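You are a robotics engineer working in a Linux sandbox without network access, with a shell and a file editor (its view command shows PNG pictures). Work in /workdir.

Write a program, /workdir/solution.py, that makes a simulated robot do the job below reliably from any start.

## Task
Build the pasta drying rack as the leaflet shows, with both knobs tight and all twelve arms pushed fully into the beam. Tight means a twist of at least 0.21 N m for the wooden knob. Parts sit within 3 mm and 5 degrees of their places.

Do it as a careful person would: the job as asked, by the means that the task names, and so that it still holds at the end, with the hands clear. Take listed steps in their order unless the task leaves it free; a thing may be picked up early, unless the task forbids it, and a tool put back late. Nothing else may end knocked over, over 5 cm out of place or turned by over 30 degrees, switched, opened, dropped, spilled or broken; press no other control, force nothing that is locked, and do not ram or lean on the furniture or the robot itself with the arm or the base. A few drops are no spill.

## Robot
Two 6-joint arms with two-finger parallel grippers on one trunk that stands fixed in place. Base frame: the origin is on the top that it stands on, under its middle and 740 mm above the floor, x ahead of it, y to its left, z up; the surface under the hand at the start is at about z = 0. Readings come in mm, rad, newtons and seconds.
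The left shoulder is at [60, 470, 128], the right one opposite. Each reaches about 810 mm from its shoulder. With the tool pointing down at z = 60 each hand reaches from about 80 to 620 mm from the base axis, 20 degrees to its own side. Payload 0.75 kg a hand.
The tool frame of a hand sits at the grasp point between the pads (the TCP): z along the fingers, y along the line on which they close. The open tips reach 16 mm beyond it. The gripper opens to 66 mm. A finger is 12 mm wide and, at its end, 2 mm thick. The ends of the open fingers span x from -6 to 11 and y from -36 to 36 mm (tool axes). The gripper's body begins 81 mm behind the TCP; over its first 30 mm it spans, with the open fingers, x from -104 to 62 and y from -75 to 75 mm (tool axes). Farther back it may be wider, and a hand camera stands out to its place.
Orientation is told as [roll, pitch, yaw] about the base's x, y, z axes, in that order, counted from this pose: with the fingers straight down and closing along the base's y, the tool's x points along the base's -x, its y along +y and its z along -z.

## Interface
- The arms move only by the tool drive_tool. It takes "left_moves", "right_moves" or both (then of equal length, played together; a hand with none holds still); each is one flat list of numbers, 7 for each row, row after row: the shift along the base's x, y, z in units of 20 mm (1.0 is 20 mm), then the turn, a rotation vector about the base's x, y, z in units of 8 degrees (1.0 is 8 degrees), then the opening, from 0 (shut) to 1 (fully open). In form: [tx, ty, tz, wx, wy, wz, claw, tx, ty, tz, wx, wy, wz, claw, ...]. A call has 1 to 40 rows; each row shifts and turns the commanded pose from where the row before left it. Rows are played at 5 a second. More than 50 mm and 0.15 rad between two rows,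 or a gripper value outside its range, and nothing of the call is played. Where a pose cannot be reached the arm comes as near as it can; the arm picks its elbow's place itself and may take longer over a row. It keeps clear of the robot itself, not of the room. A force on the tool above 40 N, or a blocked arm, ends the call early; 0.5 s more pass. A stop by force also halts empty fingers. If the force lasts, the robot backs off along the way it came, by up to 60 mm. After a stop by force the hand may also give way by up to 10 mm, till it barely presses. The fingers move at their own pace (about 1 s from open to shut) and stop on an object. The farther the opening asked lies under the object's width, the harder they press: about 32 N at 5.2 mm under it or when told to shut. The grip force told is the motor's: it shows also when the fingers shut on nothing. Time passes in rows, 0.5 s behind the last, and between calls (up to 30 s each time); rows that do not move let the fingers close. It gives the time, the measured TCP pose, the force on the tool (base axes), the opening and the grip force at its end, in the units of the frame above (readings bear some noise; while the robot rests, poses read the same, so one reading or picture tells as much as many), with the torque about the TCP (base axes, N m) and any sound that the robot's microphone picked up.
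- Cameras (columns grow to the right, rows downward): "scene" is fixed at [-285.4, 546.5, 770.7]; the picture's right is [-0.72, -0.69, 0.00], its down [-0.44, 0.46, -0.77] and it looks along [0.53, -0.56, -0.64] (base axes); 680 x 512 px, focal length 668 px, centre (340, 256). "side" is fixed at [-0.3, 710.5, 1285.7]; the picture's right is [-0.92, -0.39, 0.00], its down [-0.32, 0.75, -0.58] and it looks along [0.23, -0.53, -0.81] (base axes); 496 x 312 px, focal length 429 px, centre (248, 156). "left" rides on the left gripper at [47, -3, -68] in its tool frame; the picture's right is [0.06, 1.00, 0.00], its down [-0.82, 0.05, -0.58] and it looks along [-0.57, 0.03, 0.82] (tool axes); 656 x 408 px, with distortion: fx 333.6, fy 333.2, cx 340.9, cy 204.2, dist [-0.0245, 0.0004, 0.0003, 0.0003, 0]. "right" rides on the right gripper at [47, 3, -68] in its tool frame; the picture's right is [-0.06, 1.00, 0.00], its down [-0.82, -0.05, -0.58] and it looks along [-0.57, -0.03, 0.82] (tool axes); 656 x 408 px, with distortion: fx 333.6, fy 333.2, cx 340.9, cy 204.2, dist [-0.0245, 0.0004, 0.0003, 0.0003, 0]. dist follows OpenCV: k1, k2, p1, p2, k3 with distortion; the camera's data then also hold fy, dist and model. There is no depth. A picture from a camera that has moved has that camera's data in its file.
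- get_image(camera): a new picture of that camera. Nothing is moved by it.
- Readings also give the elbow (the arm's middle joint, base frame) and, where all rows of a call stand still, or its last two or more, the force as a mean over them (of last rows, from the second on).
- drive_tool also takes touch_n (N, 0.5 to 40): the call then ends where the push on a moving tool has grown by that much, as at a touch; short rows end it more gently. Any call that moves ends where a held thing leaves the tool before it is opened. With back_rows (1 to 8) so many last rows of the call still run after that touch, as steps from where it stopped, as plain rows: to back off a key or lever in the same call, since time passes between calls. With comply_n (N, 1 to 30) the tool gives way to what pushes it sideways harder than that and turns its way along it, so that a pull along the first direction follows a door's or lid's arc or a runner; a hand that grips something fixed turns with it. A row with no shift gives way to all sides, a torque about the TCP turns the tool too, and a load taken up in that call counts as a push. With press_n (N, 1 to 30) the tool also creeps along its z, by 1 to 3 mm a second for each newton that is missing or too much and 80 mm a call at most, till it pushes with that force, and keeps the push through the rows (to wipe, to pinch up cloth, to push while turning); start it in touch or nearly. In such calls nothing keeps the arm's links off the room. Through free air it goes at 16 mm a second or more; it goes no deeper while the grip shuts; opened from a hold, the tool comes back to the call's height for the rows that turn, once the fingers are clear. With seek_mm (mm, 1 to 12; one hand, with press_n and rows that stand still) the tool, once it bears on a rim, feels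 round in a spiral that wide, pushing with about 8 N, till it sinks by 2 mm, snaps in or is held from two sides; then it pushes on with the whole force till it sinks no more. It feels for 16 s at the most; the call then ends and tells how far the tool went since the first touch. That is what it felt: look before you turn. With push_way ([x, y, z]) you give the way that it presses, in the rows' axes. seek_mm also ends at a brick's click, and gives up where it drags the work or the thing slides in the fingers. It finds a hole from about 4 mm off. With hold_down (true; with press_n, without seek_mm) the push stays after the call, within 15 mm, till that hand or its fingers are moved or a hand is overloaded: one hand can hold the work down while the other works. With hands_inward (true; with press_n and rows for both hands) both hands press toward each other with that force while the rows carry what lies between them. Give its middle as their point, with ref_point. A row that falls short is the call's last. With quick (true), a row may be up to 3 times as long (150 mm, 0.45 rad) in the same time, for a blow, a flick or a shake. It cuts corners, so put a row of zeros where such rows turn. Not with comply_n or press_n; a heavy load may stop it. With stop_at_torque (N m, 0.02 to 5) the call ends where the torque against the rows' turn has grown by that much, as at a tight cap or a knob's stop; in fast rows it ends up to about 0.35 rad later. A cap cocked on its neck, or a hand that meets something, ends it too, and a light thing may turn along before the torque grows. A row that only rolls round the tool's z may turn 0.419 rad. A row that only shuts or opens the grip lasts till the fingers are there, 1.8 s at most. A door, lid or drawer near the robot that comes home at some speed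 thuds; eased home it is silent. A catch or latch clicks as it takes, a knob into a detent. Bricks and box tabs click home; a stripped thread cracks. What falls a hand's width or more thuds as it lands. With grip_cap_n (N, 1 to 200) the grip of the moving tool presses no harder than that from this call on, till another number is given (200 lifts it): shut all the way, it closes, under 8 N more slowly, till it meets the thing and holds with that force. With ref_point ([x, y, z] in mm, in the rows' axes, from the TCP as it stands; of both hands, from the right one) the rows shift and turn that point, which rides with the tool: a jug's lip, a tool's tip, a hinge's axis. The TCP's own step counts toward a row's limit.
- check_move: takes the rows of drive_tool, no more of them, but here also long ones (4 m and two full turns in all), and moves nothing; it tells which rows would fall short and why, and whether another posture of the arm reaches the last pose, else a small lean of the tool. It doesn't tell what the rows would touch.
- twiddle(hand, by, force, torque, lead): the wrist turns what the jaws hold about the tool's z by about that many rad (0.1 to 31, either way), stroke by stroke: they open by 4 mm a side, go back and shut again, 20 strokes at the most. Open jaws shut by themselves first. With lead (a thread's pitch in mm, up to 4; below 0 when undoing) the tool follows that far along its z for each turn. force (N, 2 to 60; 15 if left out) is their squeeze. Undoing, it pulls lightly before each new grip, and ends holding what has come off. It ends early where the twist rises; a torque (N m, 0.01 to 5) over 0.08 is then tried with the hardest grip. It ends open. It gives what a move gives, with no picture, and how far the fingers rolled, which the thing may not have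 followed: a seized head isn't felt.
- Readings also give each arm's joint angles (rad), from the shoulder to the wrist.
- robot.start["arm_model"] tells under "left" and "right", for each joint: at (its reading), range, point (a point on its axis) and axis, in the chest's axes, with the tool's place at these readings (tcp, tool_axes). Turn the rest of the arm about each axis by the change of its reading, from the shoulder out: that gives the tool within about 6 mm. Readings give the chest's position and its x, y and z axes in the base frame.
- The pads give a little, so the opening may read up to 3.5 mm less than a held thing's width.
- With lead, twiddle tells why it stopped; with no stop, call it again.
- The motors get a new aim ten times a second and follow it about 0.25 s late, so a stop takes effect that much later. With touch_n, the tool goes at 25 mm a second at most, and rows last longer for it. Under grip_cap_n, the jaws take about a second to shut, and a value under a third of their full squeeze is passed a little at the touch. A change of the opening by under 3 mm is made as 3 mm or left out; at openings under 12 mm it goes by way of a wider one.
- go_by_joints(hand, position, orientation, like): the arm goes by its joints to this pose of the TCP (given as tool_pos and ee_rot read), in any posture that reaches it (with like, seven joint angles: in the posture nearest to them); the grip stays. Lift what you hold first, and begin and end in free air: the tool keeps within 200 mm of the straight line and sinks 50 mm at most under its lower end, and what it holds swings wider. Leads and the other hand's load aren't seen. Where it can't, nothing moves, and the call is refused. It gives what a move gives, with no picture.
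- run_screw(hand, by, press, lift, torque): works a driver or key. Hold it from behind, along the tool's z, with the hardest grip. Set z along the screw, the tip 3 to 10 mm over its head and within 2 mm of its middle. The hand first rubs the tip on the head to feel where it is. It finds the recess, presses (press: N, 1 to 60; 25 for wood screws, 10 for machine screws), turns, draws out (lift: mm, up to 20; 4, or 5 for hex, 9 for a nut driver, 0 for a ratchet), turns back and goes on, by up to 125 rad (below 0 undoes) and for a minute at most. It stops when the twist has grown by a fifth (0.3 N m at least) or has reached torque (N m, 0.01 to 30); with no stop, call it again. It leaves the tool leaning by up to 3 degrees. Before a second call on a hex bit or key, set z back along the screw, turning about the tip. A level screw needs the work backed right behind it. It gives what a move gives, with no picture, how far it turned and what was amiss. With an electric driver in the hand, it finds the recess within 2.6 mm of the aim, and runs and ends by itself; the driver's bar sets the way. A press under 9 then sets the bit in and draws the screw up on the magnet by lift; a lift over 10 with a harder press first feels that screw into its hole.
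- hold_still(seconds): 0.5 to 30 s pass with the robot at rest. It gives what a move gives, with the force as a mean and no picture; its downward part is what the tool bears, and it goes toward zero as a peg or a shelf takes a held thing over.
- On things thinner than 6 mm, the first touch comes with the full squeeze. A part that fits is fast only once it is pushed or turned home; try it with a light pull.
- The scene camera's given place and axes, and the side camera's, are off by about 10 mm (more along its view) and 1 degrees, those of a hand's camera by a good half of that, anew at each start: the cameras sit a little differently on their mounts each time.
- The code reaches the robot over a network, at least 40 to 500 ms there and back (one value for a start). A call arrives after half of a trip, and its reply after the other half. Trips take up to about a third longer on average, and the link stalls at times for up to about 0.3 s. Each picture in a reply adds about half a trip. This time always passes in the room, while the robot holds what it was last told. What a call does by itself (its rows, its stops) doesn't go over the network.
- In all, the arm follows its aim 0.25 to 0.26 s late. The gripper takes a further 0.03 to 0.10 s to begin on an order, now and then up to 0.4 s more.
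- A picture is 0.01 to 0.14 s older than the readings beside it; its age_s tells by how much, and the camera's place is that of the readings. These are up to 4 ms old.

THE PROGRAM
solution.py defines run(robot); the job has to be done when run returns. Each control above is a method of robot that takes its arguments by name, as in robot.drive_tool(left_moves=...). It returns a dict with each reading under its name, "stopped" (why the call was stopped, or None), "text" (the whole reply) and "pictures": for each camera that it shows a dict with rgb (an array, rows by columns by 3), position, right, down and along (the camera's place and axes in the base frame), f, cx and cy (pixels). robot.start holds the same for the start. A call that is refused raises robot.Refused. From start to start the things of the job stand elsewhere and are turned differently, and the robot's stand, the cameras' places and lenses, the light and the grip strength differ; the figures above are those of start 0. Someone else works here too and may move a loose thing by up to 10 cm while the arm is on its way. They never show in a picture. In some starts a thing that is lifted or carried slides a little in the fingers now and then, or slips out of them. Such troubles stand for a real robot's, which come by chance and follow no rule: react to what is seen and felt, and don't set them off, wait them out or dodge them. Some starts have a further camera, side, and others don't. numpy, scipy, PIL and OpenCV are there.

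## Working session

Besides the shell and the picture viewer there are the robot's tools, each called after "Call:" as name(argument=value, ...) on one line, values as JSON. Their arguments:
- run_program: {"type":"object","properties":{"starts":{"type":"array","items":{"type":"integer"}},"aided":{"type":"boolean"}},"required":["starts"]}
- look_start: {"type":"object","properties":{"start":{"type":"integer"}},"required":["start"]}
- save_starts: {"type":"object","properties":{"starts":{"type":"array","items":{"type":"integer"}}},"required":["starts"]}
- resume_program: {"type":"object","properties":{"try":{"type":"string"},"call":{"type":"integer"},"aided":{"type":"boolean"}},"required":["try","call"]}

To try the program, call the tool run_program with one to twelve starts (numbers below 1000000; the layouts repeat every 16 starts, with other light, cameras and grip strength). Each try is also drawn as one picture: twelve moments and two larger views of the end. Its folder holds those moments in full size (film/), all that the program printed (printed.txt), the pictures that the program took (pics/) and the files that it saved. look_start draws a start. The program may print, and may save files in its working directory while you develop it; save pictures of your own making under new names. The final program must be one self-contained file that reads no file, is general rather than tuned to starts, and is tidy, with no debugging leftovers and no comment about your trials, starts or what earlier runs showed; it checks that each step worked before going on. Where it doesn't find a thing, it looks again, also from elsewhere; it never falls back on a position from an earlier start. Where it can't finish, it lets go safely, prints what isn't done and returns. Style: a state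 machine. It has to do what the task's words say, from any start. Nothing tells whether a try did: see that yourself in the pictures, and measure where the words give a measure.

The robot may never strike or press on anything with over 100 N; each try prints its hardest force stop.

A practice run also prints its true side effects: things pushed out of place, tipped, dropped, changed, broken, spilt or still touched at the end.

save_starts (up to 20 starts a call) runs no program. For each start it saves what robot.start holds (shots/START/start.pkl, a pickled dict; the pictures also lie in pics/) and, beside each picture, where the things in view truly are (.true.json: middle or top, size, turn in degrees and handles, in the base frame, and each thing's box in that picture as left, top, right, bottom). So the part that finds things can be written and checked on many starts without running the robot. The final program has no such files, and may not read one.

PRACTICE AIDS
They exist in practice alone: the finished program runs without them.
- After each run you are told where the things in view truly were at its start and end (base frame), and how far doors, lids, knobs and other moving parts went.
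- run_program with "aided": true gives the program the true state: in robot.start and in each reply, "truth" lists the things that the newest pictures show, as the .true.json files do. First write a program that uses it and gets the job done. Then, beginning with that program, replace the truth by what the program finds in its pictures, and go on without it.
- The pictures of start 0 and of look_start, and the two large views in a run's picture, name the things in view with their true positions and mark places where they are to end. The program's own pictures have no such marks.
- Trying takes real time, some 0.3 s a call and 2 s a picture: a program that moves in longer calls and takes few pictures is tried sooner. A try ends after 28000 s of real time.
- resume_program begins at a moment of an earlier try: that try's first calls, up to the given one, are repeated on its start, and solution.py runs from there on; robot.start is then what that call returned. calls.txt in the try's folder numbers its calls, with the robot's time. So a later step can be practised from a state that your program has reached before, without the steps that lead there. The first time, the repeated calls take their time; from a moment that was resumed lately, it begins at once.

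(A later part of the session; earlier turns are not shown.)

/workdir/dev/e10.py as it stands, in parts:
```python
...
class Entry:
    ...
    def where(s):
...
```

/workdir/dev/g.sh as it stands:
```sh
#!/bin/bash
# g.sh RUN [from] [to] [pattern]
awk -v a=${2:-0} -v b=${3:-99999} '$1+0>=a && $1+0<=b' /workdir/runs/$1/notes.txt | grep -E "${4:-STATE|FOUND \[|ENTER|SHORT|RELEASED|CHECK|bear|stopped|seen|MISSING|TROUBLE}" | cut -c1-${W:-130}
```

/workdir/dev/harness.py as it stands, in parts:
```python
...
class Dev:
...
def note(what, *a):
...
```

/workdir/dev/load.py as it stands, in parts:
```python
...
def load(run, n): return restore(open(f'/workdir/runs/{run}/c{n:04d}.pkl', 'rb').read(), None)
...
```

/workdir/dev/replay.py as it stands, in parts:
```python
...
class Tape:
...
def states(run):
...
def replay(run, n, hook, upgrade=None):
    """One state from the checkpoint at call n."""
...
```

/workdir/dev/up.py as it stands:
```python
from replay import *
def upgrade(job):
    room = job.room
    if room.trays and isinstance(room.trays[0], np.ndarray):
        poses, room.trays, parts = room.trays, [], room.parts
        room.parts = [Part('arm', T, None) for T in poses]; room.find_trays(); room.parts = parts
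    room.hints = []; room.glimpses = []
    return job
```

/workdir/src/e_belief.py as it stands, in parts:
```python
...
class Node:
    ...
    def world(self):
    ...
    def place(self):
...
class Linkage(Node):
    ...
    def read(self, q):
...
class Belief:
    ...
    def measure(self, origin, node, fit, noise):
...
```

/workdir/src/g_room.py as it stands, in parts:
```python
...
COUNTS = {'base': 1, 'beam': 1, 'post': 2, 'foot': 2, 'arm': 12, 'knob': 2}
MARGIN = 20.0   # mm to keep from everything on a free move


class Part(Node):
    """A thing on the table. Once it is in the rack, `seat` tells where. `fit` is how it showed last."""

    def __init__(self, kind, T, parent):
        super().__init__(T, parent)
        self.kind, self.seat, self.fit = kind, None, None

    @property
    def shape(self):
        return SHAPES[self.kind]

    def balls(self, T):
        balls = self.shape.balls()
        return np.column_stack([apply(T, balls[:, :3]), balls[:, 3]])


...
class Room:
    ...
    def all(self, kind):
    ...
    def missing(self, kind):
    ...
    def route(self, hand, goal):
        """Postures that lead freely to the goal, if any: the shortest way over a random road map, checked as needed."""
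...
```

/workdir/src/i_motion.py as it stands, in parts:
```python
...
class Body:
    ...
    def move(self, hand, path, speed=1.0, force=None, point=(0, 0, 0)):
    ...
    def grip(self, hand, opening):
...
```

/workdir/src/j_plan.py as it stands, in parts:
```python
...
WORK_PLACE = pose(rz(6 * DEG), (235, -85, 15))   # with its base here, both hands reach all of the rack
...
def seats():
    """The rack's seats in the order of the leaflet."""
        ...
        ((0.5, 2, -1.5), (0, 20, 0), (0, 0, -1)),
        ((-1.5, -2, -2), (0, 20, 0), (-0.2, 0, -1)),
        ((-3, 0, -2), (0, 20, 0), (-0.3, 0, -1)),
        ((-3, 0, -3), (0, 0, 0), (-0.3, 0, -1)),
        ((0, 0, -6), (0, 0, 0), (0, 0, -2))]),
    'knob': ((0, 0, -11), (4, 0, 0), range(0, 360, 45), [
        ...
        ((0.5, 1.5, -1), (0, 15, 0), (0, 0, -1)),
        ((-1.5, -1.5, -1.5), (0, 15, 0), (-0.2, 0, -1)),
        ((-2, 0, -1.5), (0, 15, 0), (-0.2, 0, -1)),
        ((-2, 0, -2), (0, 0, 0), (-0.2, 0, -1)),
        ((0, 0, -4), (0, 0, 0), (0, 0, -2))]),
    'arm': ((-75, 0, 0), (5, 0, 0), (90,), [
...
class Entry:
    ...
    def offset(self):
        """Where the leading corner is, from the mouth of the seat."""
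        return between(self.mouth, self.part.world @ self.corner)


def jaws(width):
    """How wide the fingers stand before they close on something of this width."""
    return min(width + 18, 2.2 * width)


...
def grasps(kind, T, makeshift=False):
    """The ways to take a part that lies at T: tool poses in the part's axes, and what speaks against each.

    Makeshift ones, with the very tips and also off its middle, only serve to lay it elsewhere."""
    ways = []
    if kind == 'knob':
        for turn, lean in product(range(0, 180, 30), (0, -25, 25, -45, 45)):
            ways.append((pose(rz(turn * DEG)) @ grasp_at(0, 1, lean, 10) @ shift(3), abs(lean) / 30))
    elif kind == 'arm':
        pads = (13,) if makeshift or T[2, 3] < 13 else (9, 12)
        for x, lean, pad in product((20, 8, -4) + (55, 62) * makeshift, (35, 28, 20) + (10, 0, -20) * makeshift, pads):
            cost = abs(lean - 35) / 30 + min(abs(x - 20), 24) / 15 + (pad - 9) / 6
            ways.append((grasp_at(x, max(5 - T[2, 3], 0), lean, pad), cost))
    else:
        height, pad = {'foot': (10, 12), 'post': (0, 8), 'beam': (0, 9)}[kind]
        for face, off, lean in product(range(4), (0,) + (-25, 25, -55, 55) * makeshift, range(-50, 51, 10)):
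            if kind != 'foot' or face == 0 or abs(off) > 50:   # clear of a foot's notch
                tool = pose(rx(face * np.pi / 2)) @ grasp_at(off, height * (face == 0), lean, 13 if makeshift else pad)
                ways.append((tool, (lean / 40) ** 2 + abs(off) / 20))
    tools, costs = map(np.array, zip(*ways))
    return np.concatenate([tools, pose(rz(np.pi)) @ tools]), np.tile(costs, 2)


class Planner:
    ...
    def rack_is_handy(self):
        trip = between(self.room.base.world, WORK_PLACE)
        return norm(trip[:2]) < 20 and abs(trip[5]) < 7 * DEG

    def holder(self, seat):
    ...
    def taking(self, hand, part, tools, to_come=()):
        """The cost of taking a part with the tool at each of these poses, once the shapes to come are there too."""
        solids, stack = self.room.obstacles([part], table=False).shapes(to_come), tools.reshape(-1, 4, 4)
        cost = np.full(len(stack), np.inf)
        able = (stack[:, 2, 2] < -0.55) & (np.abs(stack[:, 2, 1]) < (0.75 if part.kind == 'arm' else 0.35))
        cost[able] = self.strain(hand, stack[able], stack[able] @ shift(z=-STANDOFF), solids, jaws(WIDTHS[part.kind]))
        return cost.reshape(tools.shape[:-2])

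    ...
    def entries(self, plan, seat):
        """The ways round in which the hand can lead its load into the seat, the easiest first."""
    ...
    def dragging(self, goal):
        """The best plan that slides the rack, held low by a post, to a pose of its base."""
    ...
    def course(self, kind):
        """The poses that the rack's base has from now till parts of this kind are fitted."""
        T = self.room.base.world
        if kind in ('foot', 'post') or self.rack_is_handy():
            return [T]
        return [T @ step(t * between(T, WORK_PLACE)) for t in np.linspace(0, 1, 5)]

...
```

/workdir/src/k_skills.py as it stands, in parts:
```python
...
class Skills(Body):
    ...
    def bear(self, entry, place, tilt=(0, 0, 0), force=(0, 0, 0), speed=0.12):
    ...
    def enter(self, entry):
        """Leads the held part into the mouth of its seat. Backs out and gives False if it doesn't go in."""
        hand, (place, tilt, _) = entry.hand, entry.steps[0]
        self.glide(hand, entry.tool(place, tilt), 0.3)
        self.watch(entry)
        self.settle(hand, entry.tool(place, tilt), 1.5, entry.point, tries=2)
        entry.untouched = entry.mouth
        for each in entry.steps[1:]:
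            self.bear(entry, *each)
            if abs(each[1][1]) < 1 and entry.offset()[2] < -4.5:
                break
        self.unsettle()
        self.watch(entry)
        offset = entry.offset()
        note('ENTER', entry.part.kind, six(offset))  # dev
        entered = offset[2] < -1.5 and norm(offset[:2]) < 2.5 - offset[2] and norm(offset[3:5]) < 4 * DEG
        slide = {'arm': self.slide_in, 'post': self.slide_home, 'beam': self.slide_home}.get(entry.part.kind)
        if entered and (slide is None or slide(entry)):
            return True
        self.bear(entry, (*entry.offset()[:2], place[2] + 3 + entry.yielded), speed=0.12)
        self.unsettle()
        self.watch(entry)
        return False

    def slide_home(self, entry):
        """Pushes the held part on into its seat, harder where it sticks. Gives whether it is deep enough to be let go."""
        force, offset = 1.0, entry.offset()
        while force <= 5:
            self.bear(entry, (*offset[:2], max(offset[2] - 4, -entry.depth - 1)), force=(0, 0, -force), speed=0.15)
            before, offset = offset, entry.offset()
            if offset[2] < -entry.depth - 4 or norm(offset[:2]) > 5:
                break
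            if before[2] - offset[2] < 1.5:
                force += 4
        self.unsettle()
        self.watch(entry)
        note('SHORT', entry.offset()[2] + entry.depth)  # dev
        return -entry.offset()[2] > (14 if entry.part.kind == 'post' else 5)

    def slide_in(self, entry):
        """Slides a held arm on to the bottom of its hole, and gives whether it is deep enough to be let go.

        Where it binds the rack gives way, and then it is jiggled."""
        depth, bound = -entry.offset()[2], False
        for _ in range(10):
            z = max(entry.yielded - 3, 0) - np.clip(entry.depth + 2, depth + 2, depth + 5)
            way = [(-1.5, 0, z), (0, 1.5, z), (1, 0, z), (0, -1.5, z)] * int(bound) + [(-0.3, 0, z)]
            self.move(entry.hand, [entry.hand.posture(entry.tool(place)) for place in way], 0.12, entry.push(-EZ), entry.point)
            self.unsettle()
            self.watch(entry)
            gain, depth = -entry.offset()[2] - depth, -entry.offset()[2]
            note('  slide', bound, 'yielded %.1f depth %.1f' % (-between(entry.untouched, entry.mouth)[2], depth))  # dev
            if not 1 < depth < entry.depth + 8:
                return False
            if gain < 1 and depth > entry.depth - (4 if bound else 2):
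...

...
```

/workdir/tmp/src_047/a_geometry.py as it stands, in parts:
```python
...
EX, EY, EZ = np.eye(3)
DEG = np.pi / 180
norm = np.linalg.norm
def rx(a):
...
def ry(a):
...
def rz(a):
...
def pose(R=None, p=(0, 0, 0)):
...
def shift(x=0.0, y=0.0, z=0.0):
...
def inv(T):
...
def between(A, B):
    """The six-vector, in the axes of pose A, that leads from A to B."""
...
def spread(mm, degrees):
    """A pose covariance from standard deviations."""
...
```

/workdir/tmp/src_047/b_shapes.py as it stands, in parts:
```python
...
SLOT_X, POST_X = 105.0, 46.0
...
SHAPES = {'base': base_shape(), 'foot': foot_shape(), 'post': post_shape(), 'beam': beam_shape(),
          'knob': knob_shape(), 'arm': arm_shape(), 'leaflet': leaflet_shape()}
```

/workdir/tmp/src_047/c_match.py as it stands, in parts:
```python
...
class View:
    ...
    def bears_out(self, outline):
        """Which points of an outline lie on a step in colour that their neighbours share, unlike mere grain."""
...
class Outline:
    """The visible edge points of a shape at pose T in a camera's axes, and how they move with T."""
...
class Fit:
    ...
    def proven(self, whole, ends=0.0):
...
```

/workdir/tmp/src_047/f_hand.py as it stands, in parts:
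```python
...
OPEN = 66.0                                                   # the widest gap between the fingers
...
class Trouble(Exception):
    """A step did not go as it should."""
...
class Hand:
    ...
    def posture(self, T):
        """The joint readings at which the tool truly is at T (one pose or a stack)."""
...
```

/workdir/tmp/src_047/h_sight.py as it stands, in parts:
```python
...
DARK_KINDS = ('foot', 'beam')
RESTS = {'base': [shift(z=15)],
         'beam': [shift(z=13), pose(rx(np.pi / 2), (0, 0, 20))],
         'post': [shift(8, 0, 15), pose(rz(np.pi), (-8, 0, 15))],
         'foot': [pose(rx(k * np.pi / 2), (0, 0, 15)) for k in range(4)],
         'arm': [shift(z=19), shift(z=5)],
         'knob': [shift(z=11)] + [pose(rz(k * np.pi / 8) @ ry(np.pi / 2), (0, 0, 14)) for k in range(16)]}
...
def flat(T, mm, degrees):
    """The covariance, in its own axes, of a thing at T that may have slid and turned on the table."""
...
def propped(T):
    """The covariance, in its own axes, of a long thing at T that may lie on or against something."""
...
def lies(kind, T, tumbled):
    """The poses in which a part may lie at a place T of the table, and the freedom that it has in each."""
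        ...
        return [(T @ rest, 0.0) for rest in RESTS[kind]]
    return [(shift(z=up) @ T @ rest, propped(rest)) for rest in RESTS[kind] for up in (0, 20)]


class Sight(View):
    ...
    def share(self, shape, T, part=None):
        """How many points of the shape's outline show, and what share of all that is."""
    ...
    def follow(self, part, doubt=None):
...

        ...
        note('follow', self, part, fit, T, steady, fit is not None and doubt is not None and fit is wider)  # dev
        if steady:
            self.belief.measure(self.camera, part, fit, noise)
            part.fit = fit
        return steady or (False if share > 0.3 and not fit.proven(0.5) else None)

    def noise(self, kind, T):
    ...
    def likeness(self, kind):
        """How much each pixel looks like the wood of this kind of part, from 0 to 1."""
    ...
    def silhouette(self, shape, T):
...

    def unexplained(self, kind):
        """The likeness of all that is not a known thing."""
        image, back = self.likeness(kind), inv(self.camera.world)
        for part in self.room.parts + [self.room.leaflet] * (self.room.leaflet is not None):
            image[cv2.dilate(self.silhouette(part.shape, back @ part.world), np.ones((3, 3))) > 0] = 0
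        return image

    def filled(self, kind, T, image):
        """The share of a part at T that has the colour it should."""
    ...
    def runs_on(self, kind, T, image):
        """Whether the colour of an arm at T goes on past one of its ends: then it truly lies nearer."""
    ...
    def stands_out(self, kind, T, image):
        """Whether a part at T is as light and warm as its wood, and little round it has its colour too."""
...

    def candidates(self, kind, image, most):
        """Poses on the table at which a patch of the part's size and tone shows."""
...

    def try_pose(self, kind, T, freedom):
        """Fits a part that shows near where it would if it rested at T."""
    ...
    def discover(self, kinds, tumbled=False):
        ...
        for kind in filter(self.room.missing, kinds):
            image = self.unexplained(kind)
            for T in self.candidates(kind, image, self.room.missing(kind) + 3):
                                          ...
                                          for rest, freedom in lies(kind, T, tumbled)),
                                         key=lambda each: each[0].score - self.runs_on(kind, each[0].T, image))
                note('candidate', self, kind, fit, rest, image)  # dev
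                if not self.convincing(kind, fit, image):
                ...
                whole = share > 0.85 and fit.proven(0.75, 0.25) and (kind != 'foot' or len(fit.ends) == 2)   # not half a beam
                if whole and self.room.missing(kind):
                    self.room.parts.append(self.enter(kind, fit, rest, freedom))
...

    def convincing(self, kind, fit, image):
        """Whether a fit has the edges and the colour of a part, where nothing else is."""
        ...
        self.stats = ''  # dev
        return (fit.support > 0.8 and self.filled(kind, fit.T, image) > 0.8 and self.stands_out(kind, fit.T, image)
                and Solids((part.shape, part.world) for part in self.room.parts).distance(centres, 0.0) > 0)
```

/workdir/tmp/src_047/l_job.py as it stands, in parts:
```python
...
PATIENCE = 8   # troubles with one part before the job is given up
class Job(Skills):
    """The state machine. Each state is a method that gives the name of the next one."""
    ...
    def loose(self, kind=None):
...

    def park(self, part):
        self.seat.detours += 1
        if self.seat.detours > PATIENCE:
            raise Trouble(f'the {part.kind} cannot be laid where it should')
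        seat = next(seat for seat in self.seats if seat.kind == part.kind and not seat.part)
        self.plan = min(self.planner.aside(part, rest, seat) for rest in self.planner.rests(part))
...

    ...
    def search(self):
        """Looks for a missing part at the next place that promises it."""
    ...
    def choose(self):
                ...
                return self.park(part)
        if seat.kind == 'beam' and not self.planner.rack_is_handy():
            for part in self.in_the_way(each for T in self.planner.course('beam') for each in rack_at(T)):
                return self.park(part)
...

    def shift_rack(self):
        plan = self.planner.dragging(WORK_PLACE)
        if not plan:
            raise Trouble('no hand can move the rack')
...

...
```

View /workdir/tmp/m.png

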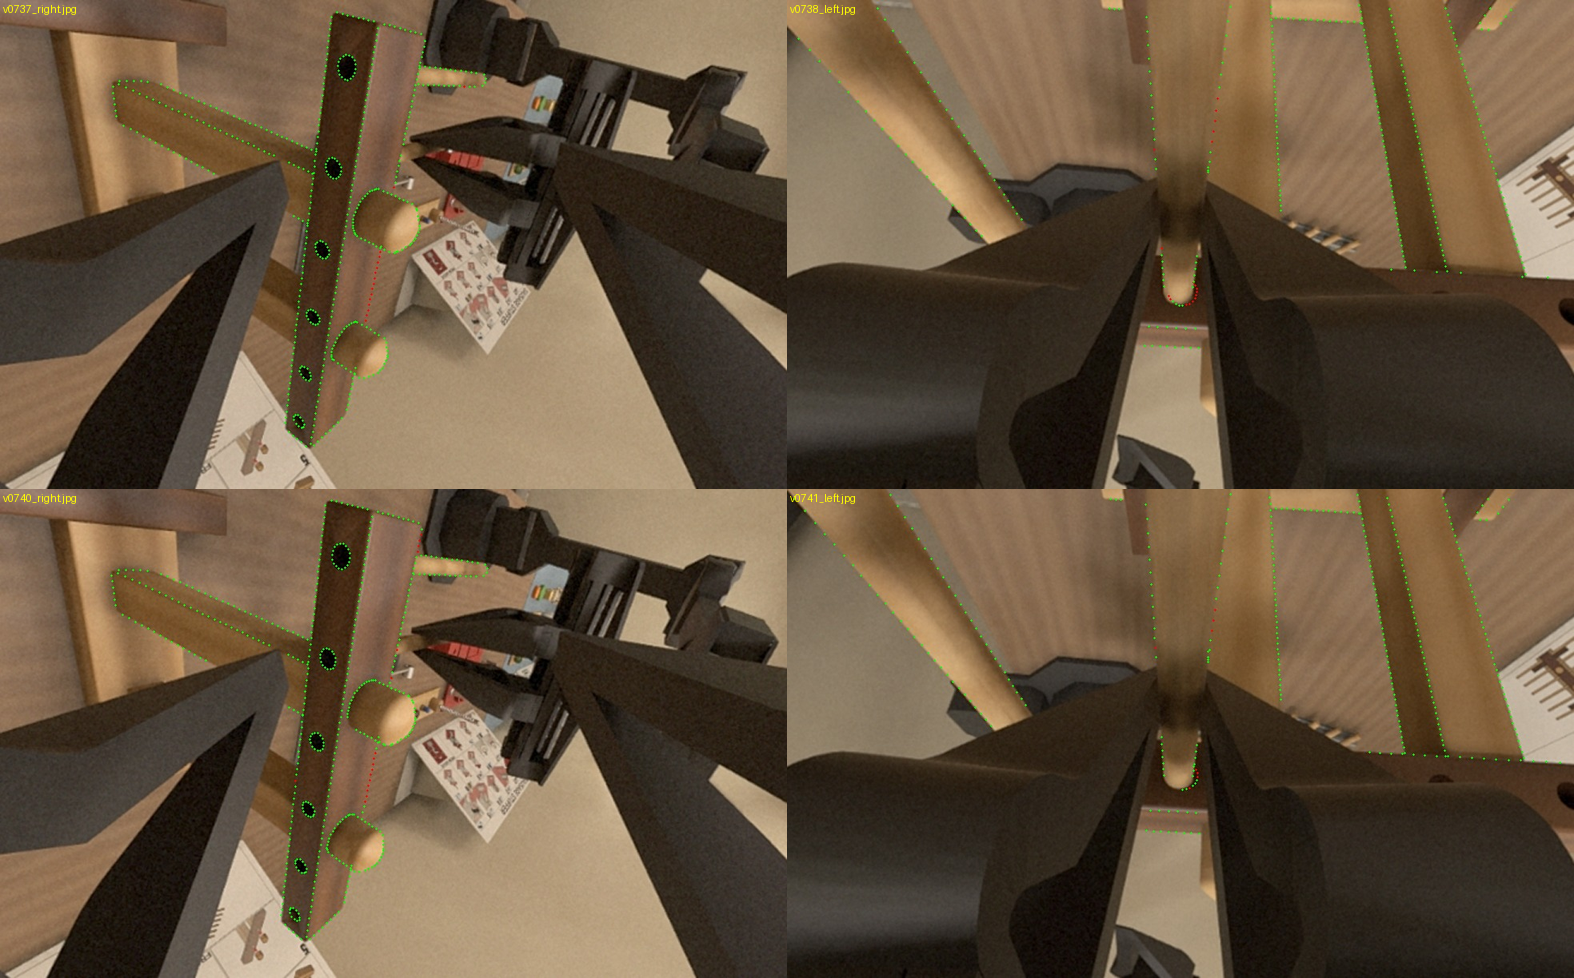

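```bash
cd /workdir && W=135 dev/g.sh 047_start55 728 756 "seen|drive_tool|bear" | cut -c1-125; echo; W=135 dev/g.sh 047_start55 1050 1062 "seen|drive_tool" | cut -c1-125; python3 - <<'EOF'
import re, glob, numpy as np
rows = []
for f in sorted(glob.glob('/workdir/runs/04[27]_*/notes.txt')):
    cur = None
    for l in open(f):
        if 'STATE insert' in l: seat = int(l.split()[-1])
        if ' seen [' in l: seen = [float(v) for v in re.findall(r'-?\d+\.\d', l.split('seen')[1])]
        if 'ENTER arm' in l: cur = [f.split('/')[-2], seat, []]; rows.append(cur)
        if ' slide ' in l and cur: cur[2].append(seen)
n = np.array([len(r[2]) for r in rows]); print(np.bincount(n))
for k in range(1, 11):
    S = [np.mean(r[2], 0) for r in rows if len(r[2]) == k]
    if S: print(k, len(S), np.mean(S, 0).round(1), np.std(S, 0).round(1))
print([(r[0][4:], r[1], len(r[2])) for r in rows if len(r[2]) > 6])
EOF
```

```text
728 drive_tool {'left_moves': 4} t1292.9 p[164.1, -9.8, 232.7] F[-2.1, 8.9, -3.6] M[-0.26, 0.0, 0.06] gap8.4 
729 drive_tool {'left_moves': 5} t1294.6 p[165.2, -21.7, 235.0] F[-2.1, 12.4, -3.2] M[-0.15, -0.01, 0.09] gap8.4 
729   bear [-3  0 -3] (0, 15, 0) (0, 0, -1) [-3.9 0.1 -2.7 | -0.1 14.9 0.0]
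730 drive_tool {'left_moves': 4} t1296.1 p[165.1, -23.9, 235.3] F[0.4, 0.5, 6.7] M[0.33, -0.05, -0.12] gap8.4 
730   bear [-1.   1.5 -4. ] (0, 15, 0) (0, 0, -1) [-5.0 0.1 -5.1 | -0.2 15.5 -0.1]
731 drive_tool {'left_moves': 4} t1297.5 p[165.4, -24.2, 234.2] F[0.6, -2.6, 8.0] M[0.14, -0.02, -0.09] gap8.4 
731   bear [ 1.  -1.5 -4. ] (0, 15, 0) (0.2, 0, -1) [-4.4 0.2 -5.3 | 0.1 15.9 0.1]
732 drive_tool {'left_moves': 1} t1298.4 p[165.1, -23.8, 233.5] F[2.2, -0.9, 6.8] M[0.09, 0.15, -0.12] gap8.4 
732   bear [ 2  0 -4] (0, 15, 0) (0.2, 0, -1) [-3.4 -0.0 -4.9 | -0.2 15.7 0.1]
733 drive_tool {'left_moves': 19} t1302.9 p[165.7, -26.1, 244.8] F[-1.5, 11.6, -6.1] M[-0.28, 0.03, 0.01] gap8.4 
733   bear [ 2  0 -5] (0, 0, 0) (0.2, 0, -1) [2.1 0.7 -6.5 | -0.1 0.1 0.4]
735   seen [1.9 1.6 -3.9 | -0.3 1.1 0.3]
736 drive_tool {'left_moves': 5} t1305.7 p[166.8, -32.3, 246.9] F[-3.7, 14.2, -6.7] M[-0.14, -0.09, 0.02] gap8.4 
738   seen [1.4 1.2 -4.1 | 0.1 1.6 0.2]
739 drive_tool {'left_moves': 10} t1309.5 p[167.0, -36.7, 251.2] F[-1.0, 6.1, -2.5] M[0.32, 0.14, -0.04] gap8.4 
741   seen [-0.6 1.4 -3.2 | 0.2 1.3 0.1]
742 drive_tool {'left_moves': 9} t1313.1 p[166.7, -35.7, 253.5] F[-3.4, 14.9, -8.1] M[-0.11, 0.04, 0.03] gap8.4 
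744   seen [-1.8 1.4 -3.6 | -0.1 -0.5 0.3]
745 drive_tool {'left_moves': 8} t1316.6 p[166.5, -38.2, 253.1] F[0.8, -3.9, 0.3] M[0.13, -0.07, 0.04] gap8.4 
747   seen [-1.8 1.4 -4.4 | -0.0 0.9 0.3]
748 drive_tool {'left_moves': 9} t1320.2 p[166.5, -37.0, 254.1] F[-2.4, 11.1, -7.5] M[-0.1, -0.18, 0.09] gap8.4 
750   seen [-2.2 1.4 -4.5 | -0.2 -0.1 0.4]
751 drive_tool {'left_moves': 8} t1323.7 p[166.6, -36.5, 253.9] F[-1.2, 9.9, -9.0] M[-0.16, 0.0, 0.02] gap8.4 
753   seen [-2.1 1.4 -4.9 | -0.2 -0.3 0.3]
754 drive_tool {'left_moves': 8} t1327.0 p[166.8, -37.0, 254.1] F[-1.7, 8.0, -8.2] M[-0.21, -0.06, 0.03] gap8.4 
756   seen [-2.7 1.3 -5.4 | 0.1 0.2 0.2]

1050 drive_tool {'left_moves': 19} t1731.0 p[167.3, 10.4, 246.8] F[-3.6, 10.2, -5.3] M[-0.25, 0.04, 0.06] gap8.4 
1052   seen [1.6 1.3 -5.7 | -0.1 0.4 0.4]
1053 drive_tool {'left_moves': 4} t1733.6 p[166.9, 5.0, 247.7] F[-3.3, 11.7, -7.3] M[-0.21, 0.05, 0.06] gap8.4 
1055   seen [1.3 1.4 -7.9 | -0.3 1.0 0.4]
1056 drive_tool {'left_moves': 11} t1737.6 p[166.2, 0.2, 249.4] F[0.9, -0.6, -5.0] M[0.31, 0.02, -0.04] gap8.4 
1058   seen [0.7 1.2 -17.1 | -0.6 -1.1 0.5]
1059 drive_tool {'left_moves': 5} t1740.3 p[166.1, -3.6, 249.4] F[-1.2, 2.8, 2.8] M[0.29, -0.06, 0.0] gap8.4 
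1061   seen [-0.3 1.3 -17.5 | -0.4 0.9 0.4]
1062 drive_tool {'left_moves': 1} t1742.3 p[166.0, -2.9, 249.0] F[2.0, -4.0, 0.0] M[0.2, -0.03, -0.07] gap8.4 
[32  0  0 84 99 31  4  2  0  1 15]
3 84 [  0.6   0.2 -15.4  -0.1   0.6  -0. ] [0.8 0.9 0.9 0.3 0.3 0.4]
4 99 [  0.4   0.  -14.6   0.1   0.6  -0.2] [0.8 1.  1.1 0.3 0.2 0.4]
5 31 [  0.5  -0.3 -13.6   0.2   0.5  -0.4] [1.  0.8 1.  0.2 0.2 0.3]
6 4 [  0.2   0.2 -12.4   0.2   0.6  -0.5] [0.5 1.  0.2 0.1 0.1 0.1]
7 2 [ -0.    0.6 -12.6   0.2   0.4  -0.2] [0.7 0.5 1.3 0.3 0.3 0.5]
9 1 [-0.3 -0.7 -9.8 -0.2  0.4 -0.5] [0. 0. 0. 0. 0. 0.]
10 15 [-1.1  0.8 -8.5  0.   0.4  0. ] [0.6 0.8 3.9 0.2 0.2 0.3]
[('start36', 11, 10), ('start41', 13, 9), ('start41', 15, 10), ('start41', 15, 10), ('start42', 12, 10), ('start48', 7, 10), ('start50', 7, 10), ('start50', 17, 10), ('start51', 8, 10), ('start55', 8, 10), ('start55', 8, 10), ('start55', 8, 10), ('start55', 8, 10), ('start55', 8, 10), ('start58', 8, 10), ('start58', 12, 7), ('start58', 16, 7), ('start59', 17, 10)]
```

```bash
cd /workdir && cat > tmp/ed1.py <<'EOF'
def sub(f, a, b, n=1):
    s = open('/workdir/src/' + f).read(); assert s.count(a) == n, (s.count(a), a); open('/workdir/src/' + f, 'w').write(s.replace(a, b))
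EOF
python3 - <<'EOF'
exec(open('/workdir/tmp/ed1.py').read())
# the ends of a post
sub('g_room.py', '''`seat` tells where. `fit` is how it showed last."""''', '''`seat` tells where. `fit` is how it showed last.

    `sense` sums up how much the pictures speak for its lying this way round."""''')
sub('g_room.py', "self.kind, self.seat, self.fit = kind, None, None", "self.kind, self.seat, self.fit, self.sense = kind, None, None, SURE")
sub('g_room.py', "on a free move\n", "on a free move\nSURE = 4.0      # outline points that suffice to tell a post's stud from its tenon\n")
sub('h_sight.py', '''        if steady:
            self.belief.measure(self.camera, part, fit, noise)
            part.fit = fit
        return steady or (False if share > 0.3 and not fit.proven(0.5) else None)
''', '''        if not steady:
            return False if share > 0.3 and not fit.proven(0.5) else None
        self.belief.measure(self.camera, part, fit, noise)
        part.fit = fit
        if part.seat is None:
            part.sense += self.sense(part.kind, fit.T, screens)
            note('  sense', part.sense) if part.kind == 'post' else None  # dev
        return bool(part.sense > 0)

    def sense(self, kind, T, screens=()):
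        """How much better the picture bears out the ends of a post at T than those of one that lies the other way."""
        if kind != 'post':
            return SURE
        outlines = [Outline(self, SHAPES[kind], T @ pose(rz(turn)), screens) for turn in (0, np.pi)]
        this, other = ((self.bears_out(each) - 0.6) @ (np.abs(each.points[:, 0]) > 104) if each.count else 0 for each in outlines)
        return this - other
''')
sub('h_sight.py', '''    def unexplained(self, kind):
        """The likeness of all that is not a known thing."""
        image, back = self.likeness(kind), inv(self.camera.world)
        for part in self.room.parts + [self.room.leaflet] * (self.room.leaflet is not None):
            image[cv2.dilate(self.silhouette(part.shape, back @ part.world), np.ones((3, 3))) > 0] = 0
''', '''    def unexplained(self, kind, tumbled):
        """The likeness of all that is not a known thing. What has tumbled may lie on a thing of another wood."""
        image, back = self.likeness(kind), inv(self.camera.world)
        for part in self.room.parts + [self.room.leaflet] * (self.room.leaflet is not None):
            if not tumbled or part is self.room.leaflet or (part.kind in DARK_KINDS) == (kind in DARK_KINDS):
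                image[cv2.dilate(self.silhouette(part.shape, back @ part.world), np.ones((3, 3))) > 0] = 0
''')
sub('h_sight.py', "image = self.unexplained(kind)", "image = self.unexplained(kind, tumbled)")
sub('h_sight.py', "key=lambda each: each[0].score - self.runs_on(kind, each[0].T, image))", "key=lambda each: each[0].score - self.runs_on(kind, each[0].T, image)\n                                         + 0.1 * np.sign(self.sense(kind, each[0].T)))")
sub('h_sight.py', "                if whole and self.room.missing(kind):", "                note('  sense found', self.sense(kind, fit.T), whole) if kind == 'post' else None  # dev\n                if whole and self.room.missing(kind) and self.sense(kind, fit.T) >= SURE:")
sub('h_sight.py', "self.filled(kind, fit.T, image) > 0.8 and self.stands_out(kind, fit.T, image)\n", "self.filled(kind, fit.T, self.likeness(kind)) > 0.8 and self.filled(kind, fit.T, image) > 0.55\n                and self.stands_out(kind, fit.T, image)\n")
# entries
sub('j_plan.py', '''        ((-1.5, -2, -2), (0, 20, 0), (-0.2, 0, -1)),
        ((-3, 0, -2), (0, 20, 0), (-0.3, 0, -1)),
        ((-3, 0, -3), (0, 0, 0), (-0.3, 0, -1)),
''', '''        ((-2.5, -2, -2), (0, 20, 0), (-0.2, 0, -1)),
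        ((-6, 0, -2), (0, 20, 0), (-0.3, 0, -1)),
        ((-6, 0, -3), (0, 0, 0), (-0.3, 0, -1)),
        ((-5, 0, -3.5), (0, 0, 2), (0, 0, -1)),
        ((-5, 0, -3.5), (0, 0, -2), (0, 0, -1)),
''')
sub('j_plan.py', '''        ((-1.5, -1.5, -1.5), (0, 15, 0), (-0.2, 0, -1)),
        ((-2, 0, -1.5), (0, 15, 0), (-0.2, 0, -1)),
        ((-2, 0, -2), (0, 0, 0), (-0.2, 0, -1)),
''', '''        ((-2, -1.5, -1.5), (0, 15, 0), (-0.2, 0, -1)),
        ((-5, 0, -1.5), (0, 15, 0), (-0.2, 0, -1)),
        ((-5, 0, -2), (0, 0, 0), (-0.2, 0, -1)),
''')
sub('j_plan.py', '''        return between(self.mouth, self.part.world @ self.corner)
''', '''        return between(self.mouth, self.part.world @ self.corner)

    def sunk(self):
        """How deep the part is in its seat. For the beam, the stud counts that is less far in."""
        offset = self.offset()
        return -offset[2] - (POST_X * abs(offset[3]) if self.part.kind == 'beam' else 0)
''')
sub('k_skills.py', '''        entered = offset[2] < -1.5 and norm(offset[:2]) < 2.5 - offset[2] and norm(offset[3:5]) < 4 * DEG
        slide = {'arm': self.slide_in, 'post': self.slide_home, 'beam': self.slide_home}.get(entry.part.kind)
''', '''        slide = {'arm': self.slide_in, 'post': self.slide_home, 'beam': self.slide_home}.get(entry.part.kind)
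        entered = entry.sunk() > 1.5 and norm(offset[:2]) < 9 and norm(offset[3:5]) < (7 if slide else 4) * DEG
''')
sub('k_skills.py', '''        force, offset = 1.0, entry.offset()
        while force <= 5:
            self.bear(entry, (*offset[:2], max(''', '''        force, offset = 1.0, entry.offset()
        keep = 0.4 if entry.part.kind == 'beam' else 1   # the beam has made the posts lean
        while force <= 5:
            self.bear(entry, (*keep * offset[:2], max(''')
sub('k_skills.py', "or norm(offset[:2]) > 5:", "or norm(keep * offset[:2]) > 5:")
sub('k_skills.py', "return -entry.offset()[2] > (14 if", "return entry.sunk() > (14 if")
sub('k_skills.py', '''        Where it binds the rack gives way, and then it is jiggled."""
        depth, bound = -entry.offset()[2], False
        for _ in range(10):
            z = max(entry.yielded - 3, 0) - np.clip(entry.depth + 2, depth + 2, depth + 5)
            way = [(-1.5, 0, z), (0, 1.5, z), (1, 0, z), (0, -1.5, z)] * int(bound) + [(-0.3, 0, z)]
''', '''        Where it binds the rack tips away. Then it is jiggled, and held low so that it draws the rack back."""
        depth, bound = entry.sunk(), False
        for _ in range(10):
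            tipped = max(entry.yielded - 3, 0)
            x, z = min(0.6 * tipped, 4), tipped - np.clip(entry.depth + 2, depth + 2, depth + 5)
            way = [(x - 1.5, 0, z), (x, 1.5, z), (x + 1.5, 0, z), (x, -1.5, z)] * int(bound) + [(x, 0, z)]
''')
sub('k_skills.py', "gain, depth = -entry.offset()[2] - depth, -entry.offset()[2]", "gain, depth = entry.sunk() - depth, entry.sunk()")
EOF
cat > dev/t52.py <<'EOF'
from up import *
def fix(job):
    for p in job.room.parts: p.sense = SURE
for run, sel in (('047_start49', lambda s: s[0] < 40), ('047_start44', lambda s: s[0] < 1), ('047_start55', lambda s: s[0] < 1), ('047_start46', lambda s: s[0] < 1), ('047_start45', lambda s: 133 < s[0] < 160)):
    for s in states(run):
        if s[1] in ('survey', 'search') and sel(s):
            out = []
            def hook(*a):
                if a[0] == '  sense': out.append('%d:%.0f' % (Dev.n, a[1]))
                if a[0] == '  sense found': out.append('%d:F%.0f%s' % (Dev.n, a[1], '!' * bool(a[2])))
                if a[0] == 'FOUND': out.append(a[1])
                if a[0] == 'candidate' and run[-2:] == '45':
                    _, v, kind, fit, rest, image = a; c = v.convincing(kind, fit, image)
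                    out.append('\n  %d %s %s s%.2f p%.2f %s fill %.2f %s share %.2f %s' % (Dev.n, kind, (v.camera.world @ fit.T)[:3, 3].round(), fit.support, fit.proof, np.round(fit.ends, 1), v.filled(kind, fit.T, image), v.stats, v.share(SHAPES[kind], fit.T)[1], c))
            r = replay(run, s[0], hook, fix); print(run, s[:2], r, *out)
EOF
python3 dev/t52.py
```

```text
047_start49 (0, 'survey') choose 0:F4 2:F17 2:F-1 6:F29! 6:F1 8:4 13:17 13:F20 15:20 15:F-5! 17:F18! 21:27 21:20 [1, 1, 2, 2, 10, 2]
047_start49 (22, 'search') choose
047_start49 (24, 'search') choose
047_start49 (26, 'search') choose
047_start49 (34, 'search') choose 36:-18 36:F7
047_start49 (36, 'search') choose 38:F26!
047_start44 (0, 'survey') choose 0:F8 4:F23 4:F0 4:F0 6:F12 8:F12! 10:4 13:F34! 15:19 17:19 21:21 [1, 1, 2, 2, 11, 2]
047_start55 (0, 'survey') choose 0:F16! 0:F9! 2:9 2:30 4:48 4:29 6:81 6:46 8:95 13:78 15:101 [1, 0, 2, 2, 9, 1]
047_start46 (0, 'survey') choose 0:F14! 0:F12! 2:32 2:15 4:65 6:87 6:30 8:90 13:61 15:81 15:92 17:94 21:117 [1, 1, 2, 2, 10, 2]
047_start45 (137, 'search') choose 139:27 
  139 foot [ 248. -124.   17.] s0.96 p0.97 [0.6 1. ] fill 1.00 warm 1.00 spill 0.13 lighter -0.21 share 1.00 False
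047_start45 (139, 'search') choose 
  141 foot [ 247. -115.    7.] s0.98 p0.99 [0.9 1. ] fill 1.00 warm 1.00 spill 0.06 lighter -0.13 share 0.69 False
047_start45 (141, 'search') choose 143:23 
  143 foot [ 246. -119.    8.] s0.91 p0.88 [0.6] fill 1.00 warm 1.00 spill 0.04 lighter -0.09 share 0.46 False
047_start45 (143, 'search') choose 145:23 
  145 foot [ 240. -149.  -10.] s0.72 p0.73 [0.1 1. ] fill 1.00  share 0.59 False
047_start45 (148, 'search') choose
047_start45 (150, 'search') choose 
  152 arm [746. 151.  26.] s0.77 p0.69 [0.2] fill 1.00  share 0.72 False
047_start45 (152, 'search') choose
047_start45 (154, 'search') choose 156:19 
  156 foot [ 245. -148.   18.] s0.78 p0.68 [0.6 0.1] fill 1.00  share 0.72 False
047_start45 (156, 'search') choose 159:21 159:13 
  159 arm [ 603. -679.   17.] s0.68 p0.50 [] fill 1.00  share 0.83 False 
  159 arm [ 763. -456.    1.] s0.62 p0.33 [0.] fill 1.00  share 0.77 False
047_start45 (159, 'search') choose 161:22 161:14 
  161 arm [ 419. -689.   -4.] s0.67 p0.71 [0.8] fill 0.75  share 0.62 False
```

```bash
cd /workdir && cat > dev/t53.py <<'EOF'
from up import *
def fix(job):
    for p in job.room.parts: p.sense = SURE
run = '047_start45'; tiles = []
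def hook(*a):
    if a[0] == 'candidate' and a[2] == 'foot':
        _, v, kind, fit, rest, image = a
        T = v.candidates(kind, image, 4)[0]; fits = []
        for rest, fr in lies(kind, T, True):
            f = v.try_pose(kind, rest, flat(rest, 5, 2.5) + fr); W = v.camera.world @ f.T; fits.append(f)
            print(rest[:3, 3].round(), W[:3, 3].round(), W[2, :3].round(2), 'n%d s%.2f p%.2f score %.2f' % (f.count, f.support, f.proof, f.score), np.round(f.ends, 1))
        for f in sorted(fits, key=lambda f: -f.score)[:3]:
            im = cv2.resize(np.clip(v.smooth, 0, 255).astype(np.uint8)[..., ::-1], None, fx=2, fy=2)
            for p, h in zip(f.outline.pixels, f.hit): cv2.circle(im, tuple((2 * p).astype(int)), 1, (0, 255, 0) if h > .5 else (0, 0, 255), -1)
            c = (2 * f.outline.pixels.mean(0)).astype(int); im = np.pad(im, ((250, 250), (250, 250), (0, 0)))
            tiles.append(im[c[1]:c[1] + 500, c[0]:c[0] + 500])
replay(run, 137, hook, fix); cv2.imwrite('/workdir/tmp/m.png', np.hstack(tiles))
EOF
python3 dev/t53.py
```

```text
[ 251. -122.   15.] [ 248. -124.   17.] [ 0.05 -0.    1.  ] n115 s0.96 p0.97 score 0.97 [0.6 1. ]
[ 251. -122.   35.] [ 248. -124.   18.] [ 0.06 -0.    1.  ] n125 s0.96 p0.96 score 0.95 [0.5 1. ]
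[ 251. -122.   15.] [ 248. -124.   19.] [0.06 1.   0.  ] n145 s0.72 p0.63 score 0.58 [0.5 1. ]
[ 251. -122.   35.] [ 248. -124.   20.] [0.06 1.   0.  ] n145 s0.69 p0.61 score 0.52 [0.5 1. ]
[ 251. -122.   15.] [ 248. -124.   20.] [ 0.08  0.   -1.  ] n135 s0.74 p0.76 score 0.61 [0.4 1. ]
[ 251. -122.   35.] [ 248. -124.   21.] [ 0.08  0.   -1.  ] n135 s0.74 p0.78 score 0.59 [0.6 1. ]
[ 251. -122.   15.] [ 248. -124.   18.] [ 0.06 -1.   -0.  ] n129 s0.78 p0.68 score 0.67 [0.5 1. ]
[ 251. -122.   35.] [ 248. -124.   18.] [ 0.06 -1.   -0.  ] n140 s0.79 p0.71 score 0.66 [0.6 1. ]
```

View /workdir/tmp/m.png

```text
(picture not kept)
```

```bash
cd /workdir && python3 - <<'EOF'
exec(open('/workdir/tmp/ed1.py').read())
sub('h_sight.py', '''    return [(shift(z=up) @ T @ rest, propped(rest)) for rest in RESTS[kind] for up in (0, 20)]
''', '''    rolls = (0,) if kind == 'arm' else (0, -28, 28)
    props = [np.eye(4)] + [pose(ry(pitch * DEG) @ rx(roll * DEG), 20 * EZ) for pitch in (0, -12, 12) for roll in rolls]
    poses = [T @ shift(*rest[:3, 3]) @ prop @ pose(rest[:3, :3]) for rest in RESTS[kind] for prop in props]
    return [(each, propped(each) + spread(0, (7, 0, 0))) for each in poses]
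''')
sub('j_plan.py', "        able = (stack[:, 2, 2] < -0.55) & (np.abs(stack[:, 2, 1]) < (0.75 if part.kind == 'arm' else 0.35))\n", "        able = stack[:, 2, 2] < -0.55\n")
sub('j_plan.py', "(10, 0, -20) * makeshift", "(50, 10, 0, -20) * makeshift")
sub('j_plan.py', "max(5 - T[2, 3], 0), lean, pad)", "max(5 + (lean > 35) / 2 - T[2, 3], 0), lean, pad)")
sub('j_plan.py', "        return norm(trip[:2]) < 20 and abs(trip[5]) < 7 * DEG\n", "        return norm(trip * [1, 1, 0, 0, 0, 110]) < 16\n")
sub('j_plan.py', '''        if kind in ('foot', 'post') or self.rack_is_handy():''', '''        if kind in ('foot', 'post') or self.rack_is_handy():''')
sub('l_job.py', '''        if seat.kind == 'beam' and not self.planner.rack_is_handy():
''', '''        if (seat.kind == 'beam' or seat.holder == 'beam' and seat.troubles) and not self.planner.rack_is_handy():
''')
sub('l_job.py', '''    def park(self, part):
        self.seat.detours += 1
        if self.seat.detours > PATIENCE:
            raise Trouble(f'the {part.kind} cannot be laid where it should')
''', '''    def detour(self, part):
        self.seat.detours += 1
        if self.seat.detours > 2 * PATIENCE:
            raise Trouble(f'the {part.kind} cannot be put where it should')

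    def park(self, part):
        self.detour(part)
''')
sub('l_job.py', '''        plan = self.planner.dragging(WORK_PLACE)
''', '''        self.detour(self.room.base)
        plan = self.planner.dragging(WORK_PLACE)
''')
EOF
sed -i 's/            print(rest/            f.score > 0.9 and print(rest/' dev/t53.py; time python3 dev/t53.py
cat > dev/t54.py <<'EOF'
from up import *
def fix(job):
    for p in job.room.parts: p.sense = SURE
L.note = lambda *a: None
job = load('047_start45', 137); fix(job); job.robot = Tape('047_start45', 137); job.search()
print([(p.place.round(), p.world[2, :3].round(2)) for p in job.loose('foot')]); job.room.hints = []
print(job.choose(), job.plan.cost, job.plan.hand.name)
run = '047_start55'; s = [s for s in states(run) if s[1] == 'fetch' and s[3] == '13'][1]
job = load(run, s[0]); fix(job); print(job.choose(), job.planner.dragging(WORK_PLACE).cost)
EOF
python3 dev/t54.py
cat > dev/e27.py <<'EOF'
def main(robot, job):
    job = Job(robot); rng = np.random.default_rng(int(robot.start['pictures']['scene']['rgb'].sum()))
    todo, insert, choose = set(DROPS), Job.insert, Job.choose
    class Stop(Exception): pass
    def dropping(self):
        k = self.seats.index(self.seat)
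        if k not in todo: return insert(self)
        todo.discard(k); hand = self.plan.hand; entries = self.planner.entries(self.plan, self.seat)
        path = [hand.q] + self.room.route(hand, hand.posture(entries[0].hover))
        path[-1] = path[-2] + rng.uniform(0.6, 1) * (path[-1] - path[-2])
        self.move(hand, path[1:]); self.grip(hand, OPEN); note('DROP', k)
        raise Trouble('test drop')
    def stopping(self):
        if all(s.done for s in job.seats[:STOP_AFTER]): raise Stop()
        return choose(self)
    Job.insert, Job.choose = dropping, stopping
    try: job.run()
    except Stop: print('stopped as planned')
    finally: print([(i, t[:36]) for i, s in enumerate(job.seats) for t in s.troubles[:4] if t != 'test drop'], 'mends', sum(s.mends for s in job.seats))
DROPS, STOP_AFTER = (1, 2, 5, 8), 9
EOF
python3 dev/build.py dev/e27.py
```

```text
[ 251. -122.   15.] [ 253. -125.   32.] [0.18 0.31 0.94] n183 s0.99 p1.00 score 1.01 [1. 1.]
[ 251. -122.   35.] [ 248. -124.   19.] [0.06 0.   1.  ] n165 s0.96 p0.94 score 1.01 [0.6 1. ]
[ 251. -122.   35.] [ 254. -125.   33.] [0.18 0.31 0.93] n186 s0.99 p1.00 score 1.09 [1. 1.]
[ 251. -122.   35.] [ 249. -126.   17.] [0.18 0.02 0.98] n124 s0.93 p0.95 score 0.93 [0.3 1. ]
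[ 251. -122.   35.] [ 254. -125.   33.] [0.18 0.31 0.93] n186 s0.99 p1.00 score 1.11 [1. 1.]
[ 251. -122.   35.] [ 254. -125.   33.] [0.18 0.32 0.93] n186 s0.99 p1.00 score 0.99 [1. 1.]
[(array([ 254., -125.,   34.]), array([0.18, 0.31, 0.93]))]
set_aside 2.203036474475126 right
shift_rack 1.168746120518061
2609 lines
real	0m5.065s
user	0m8.982s
sys	0m0.112s
```

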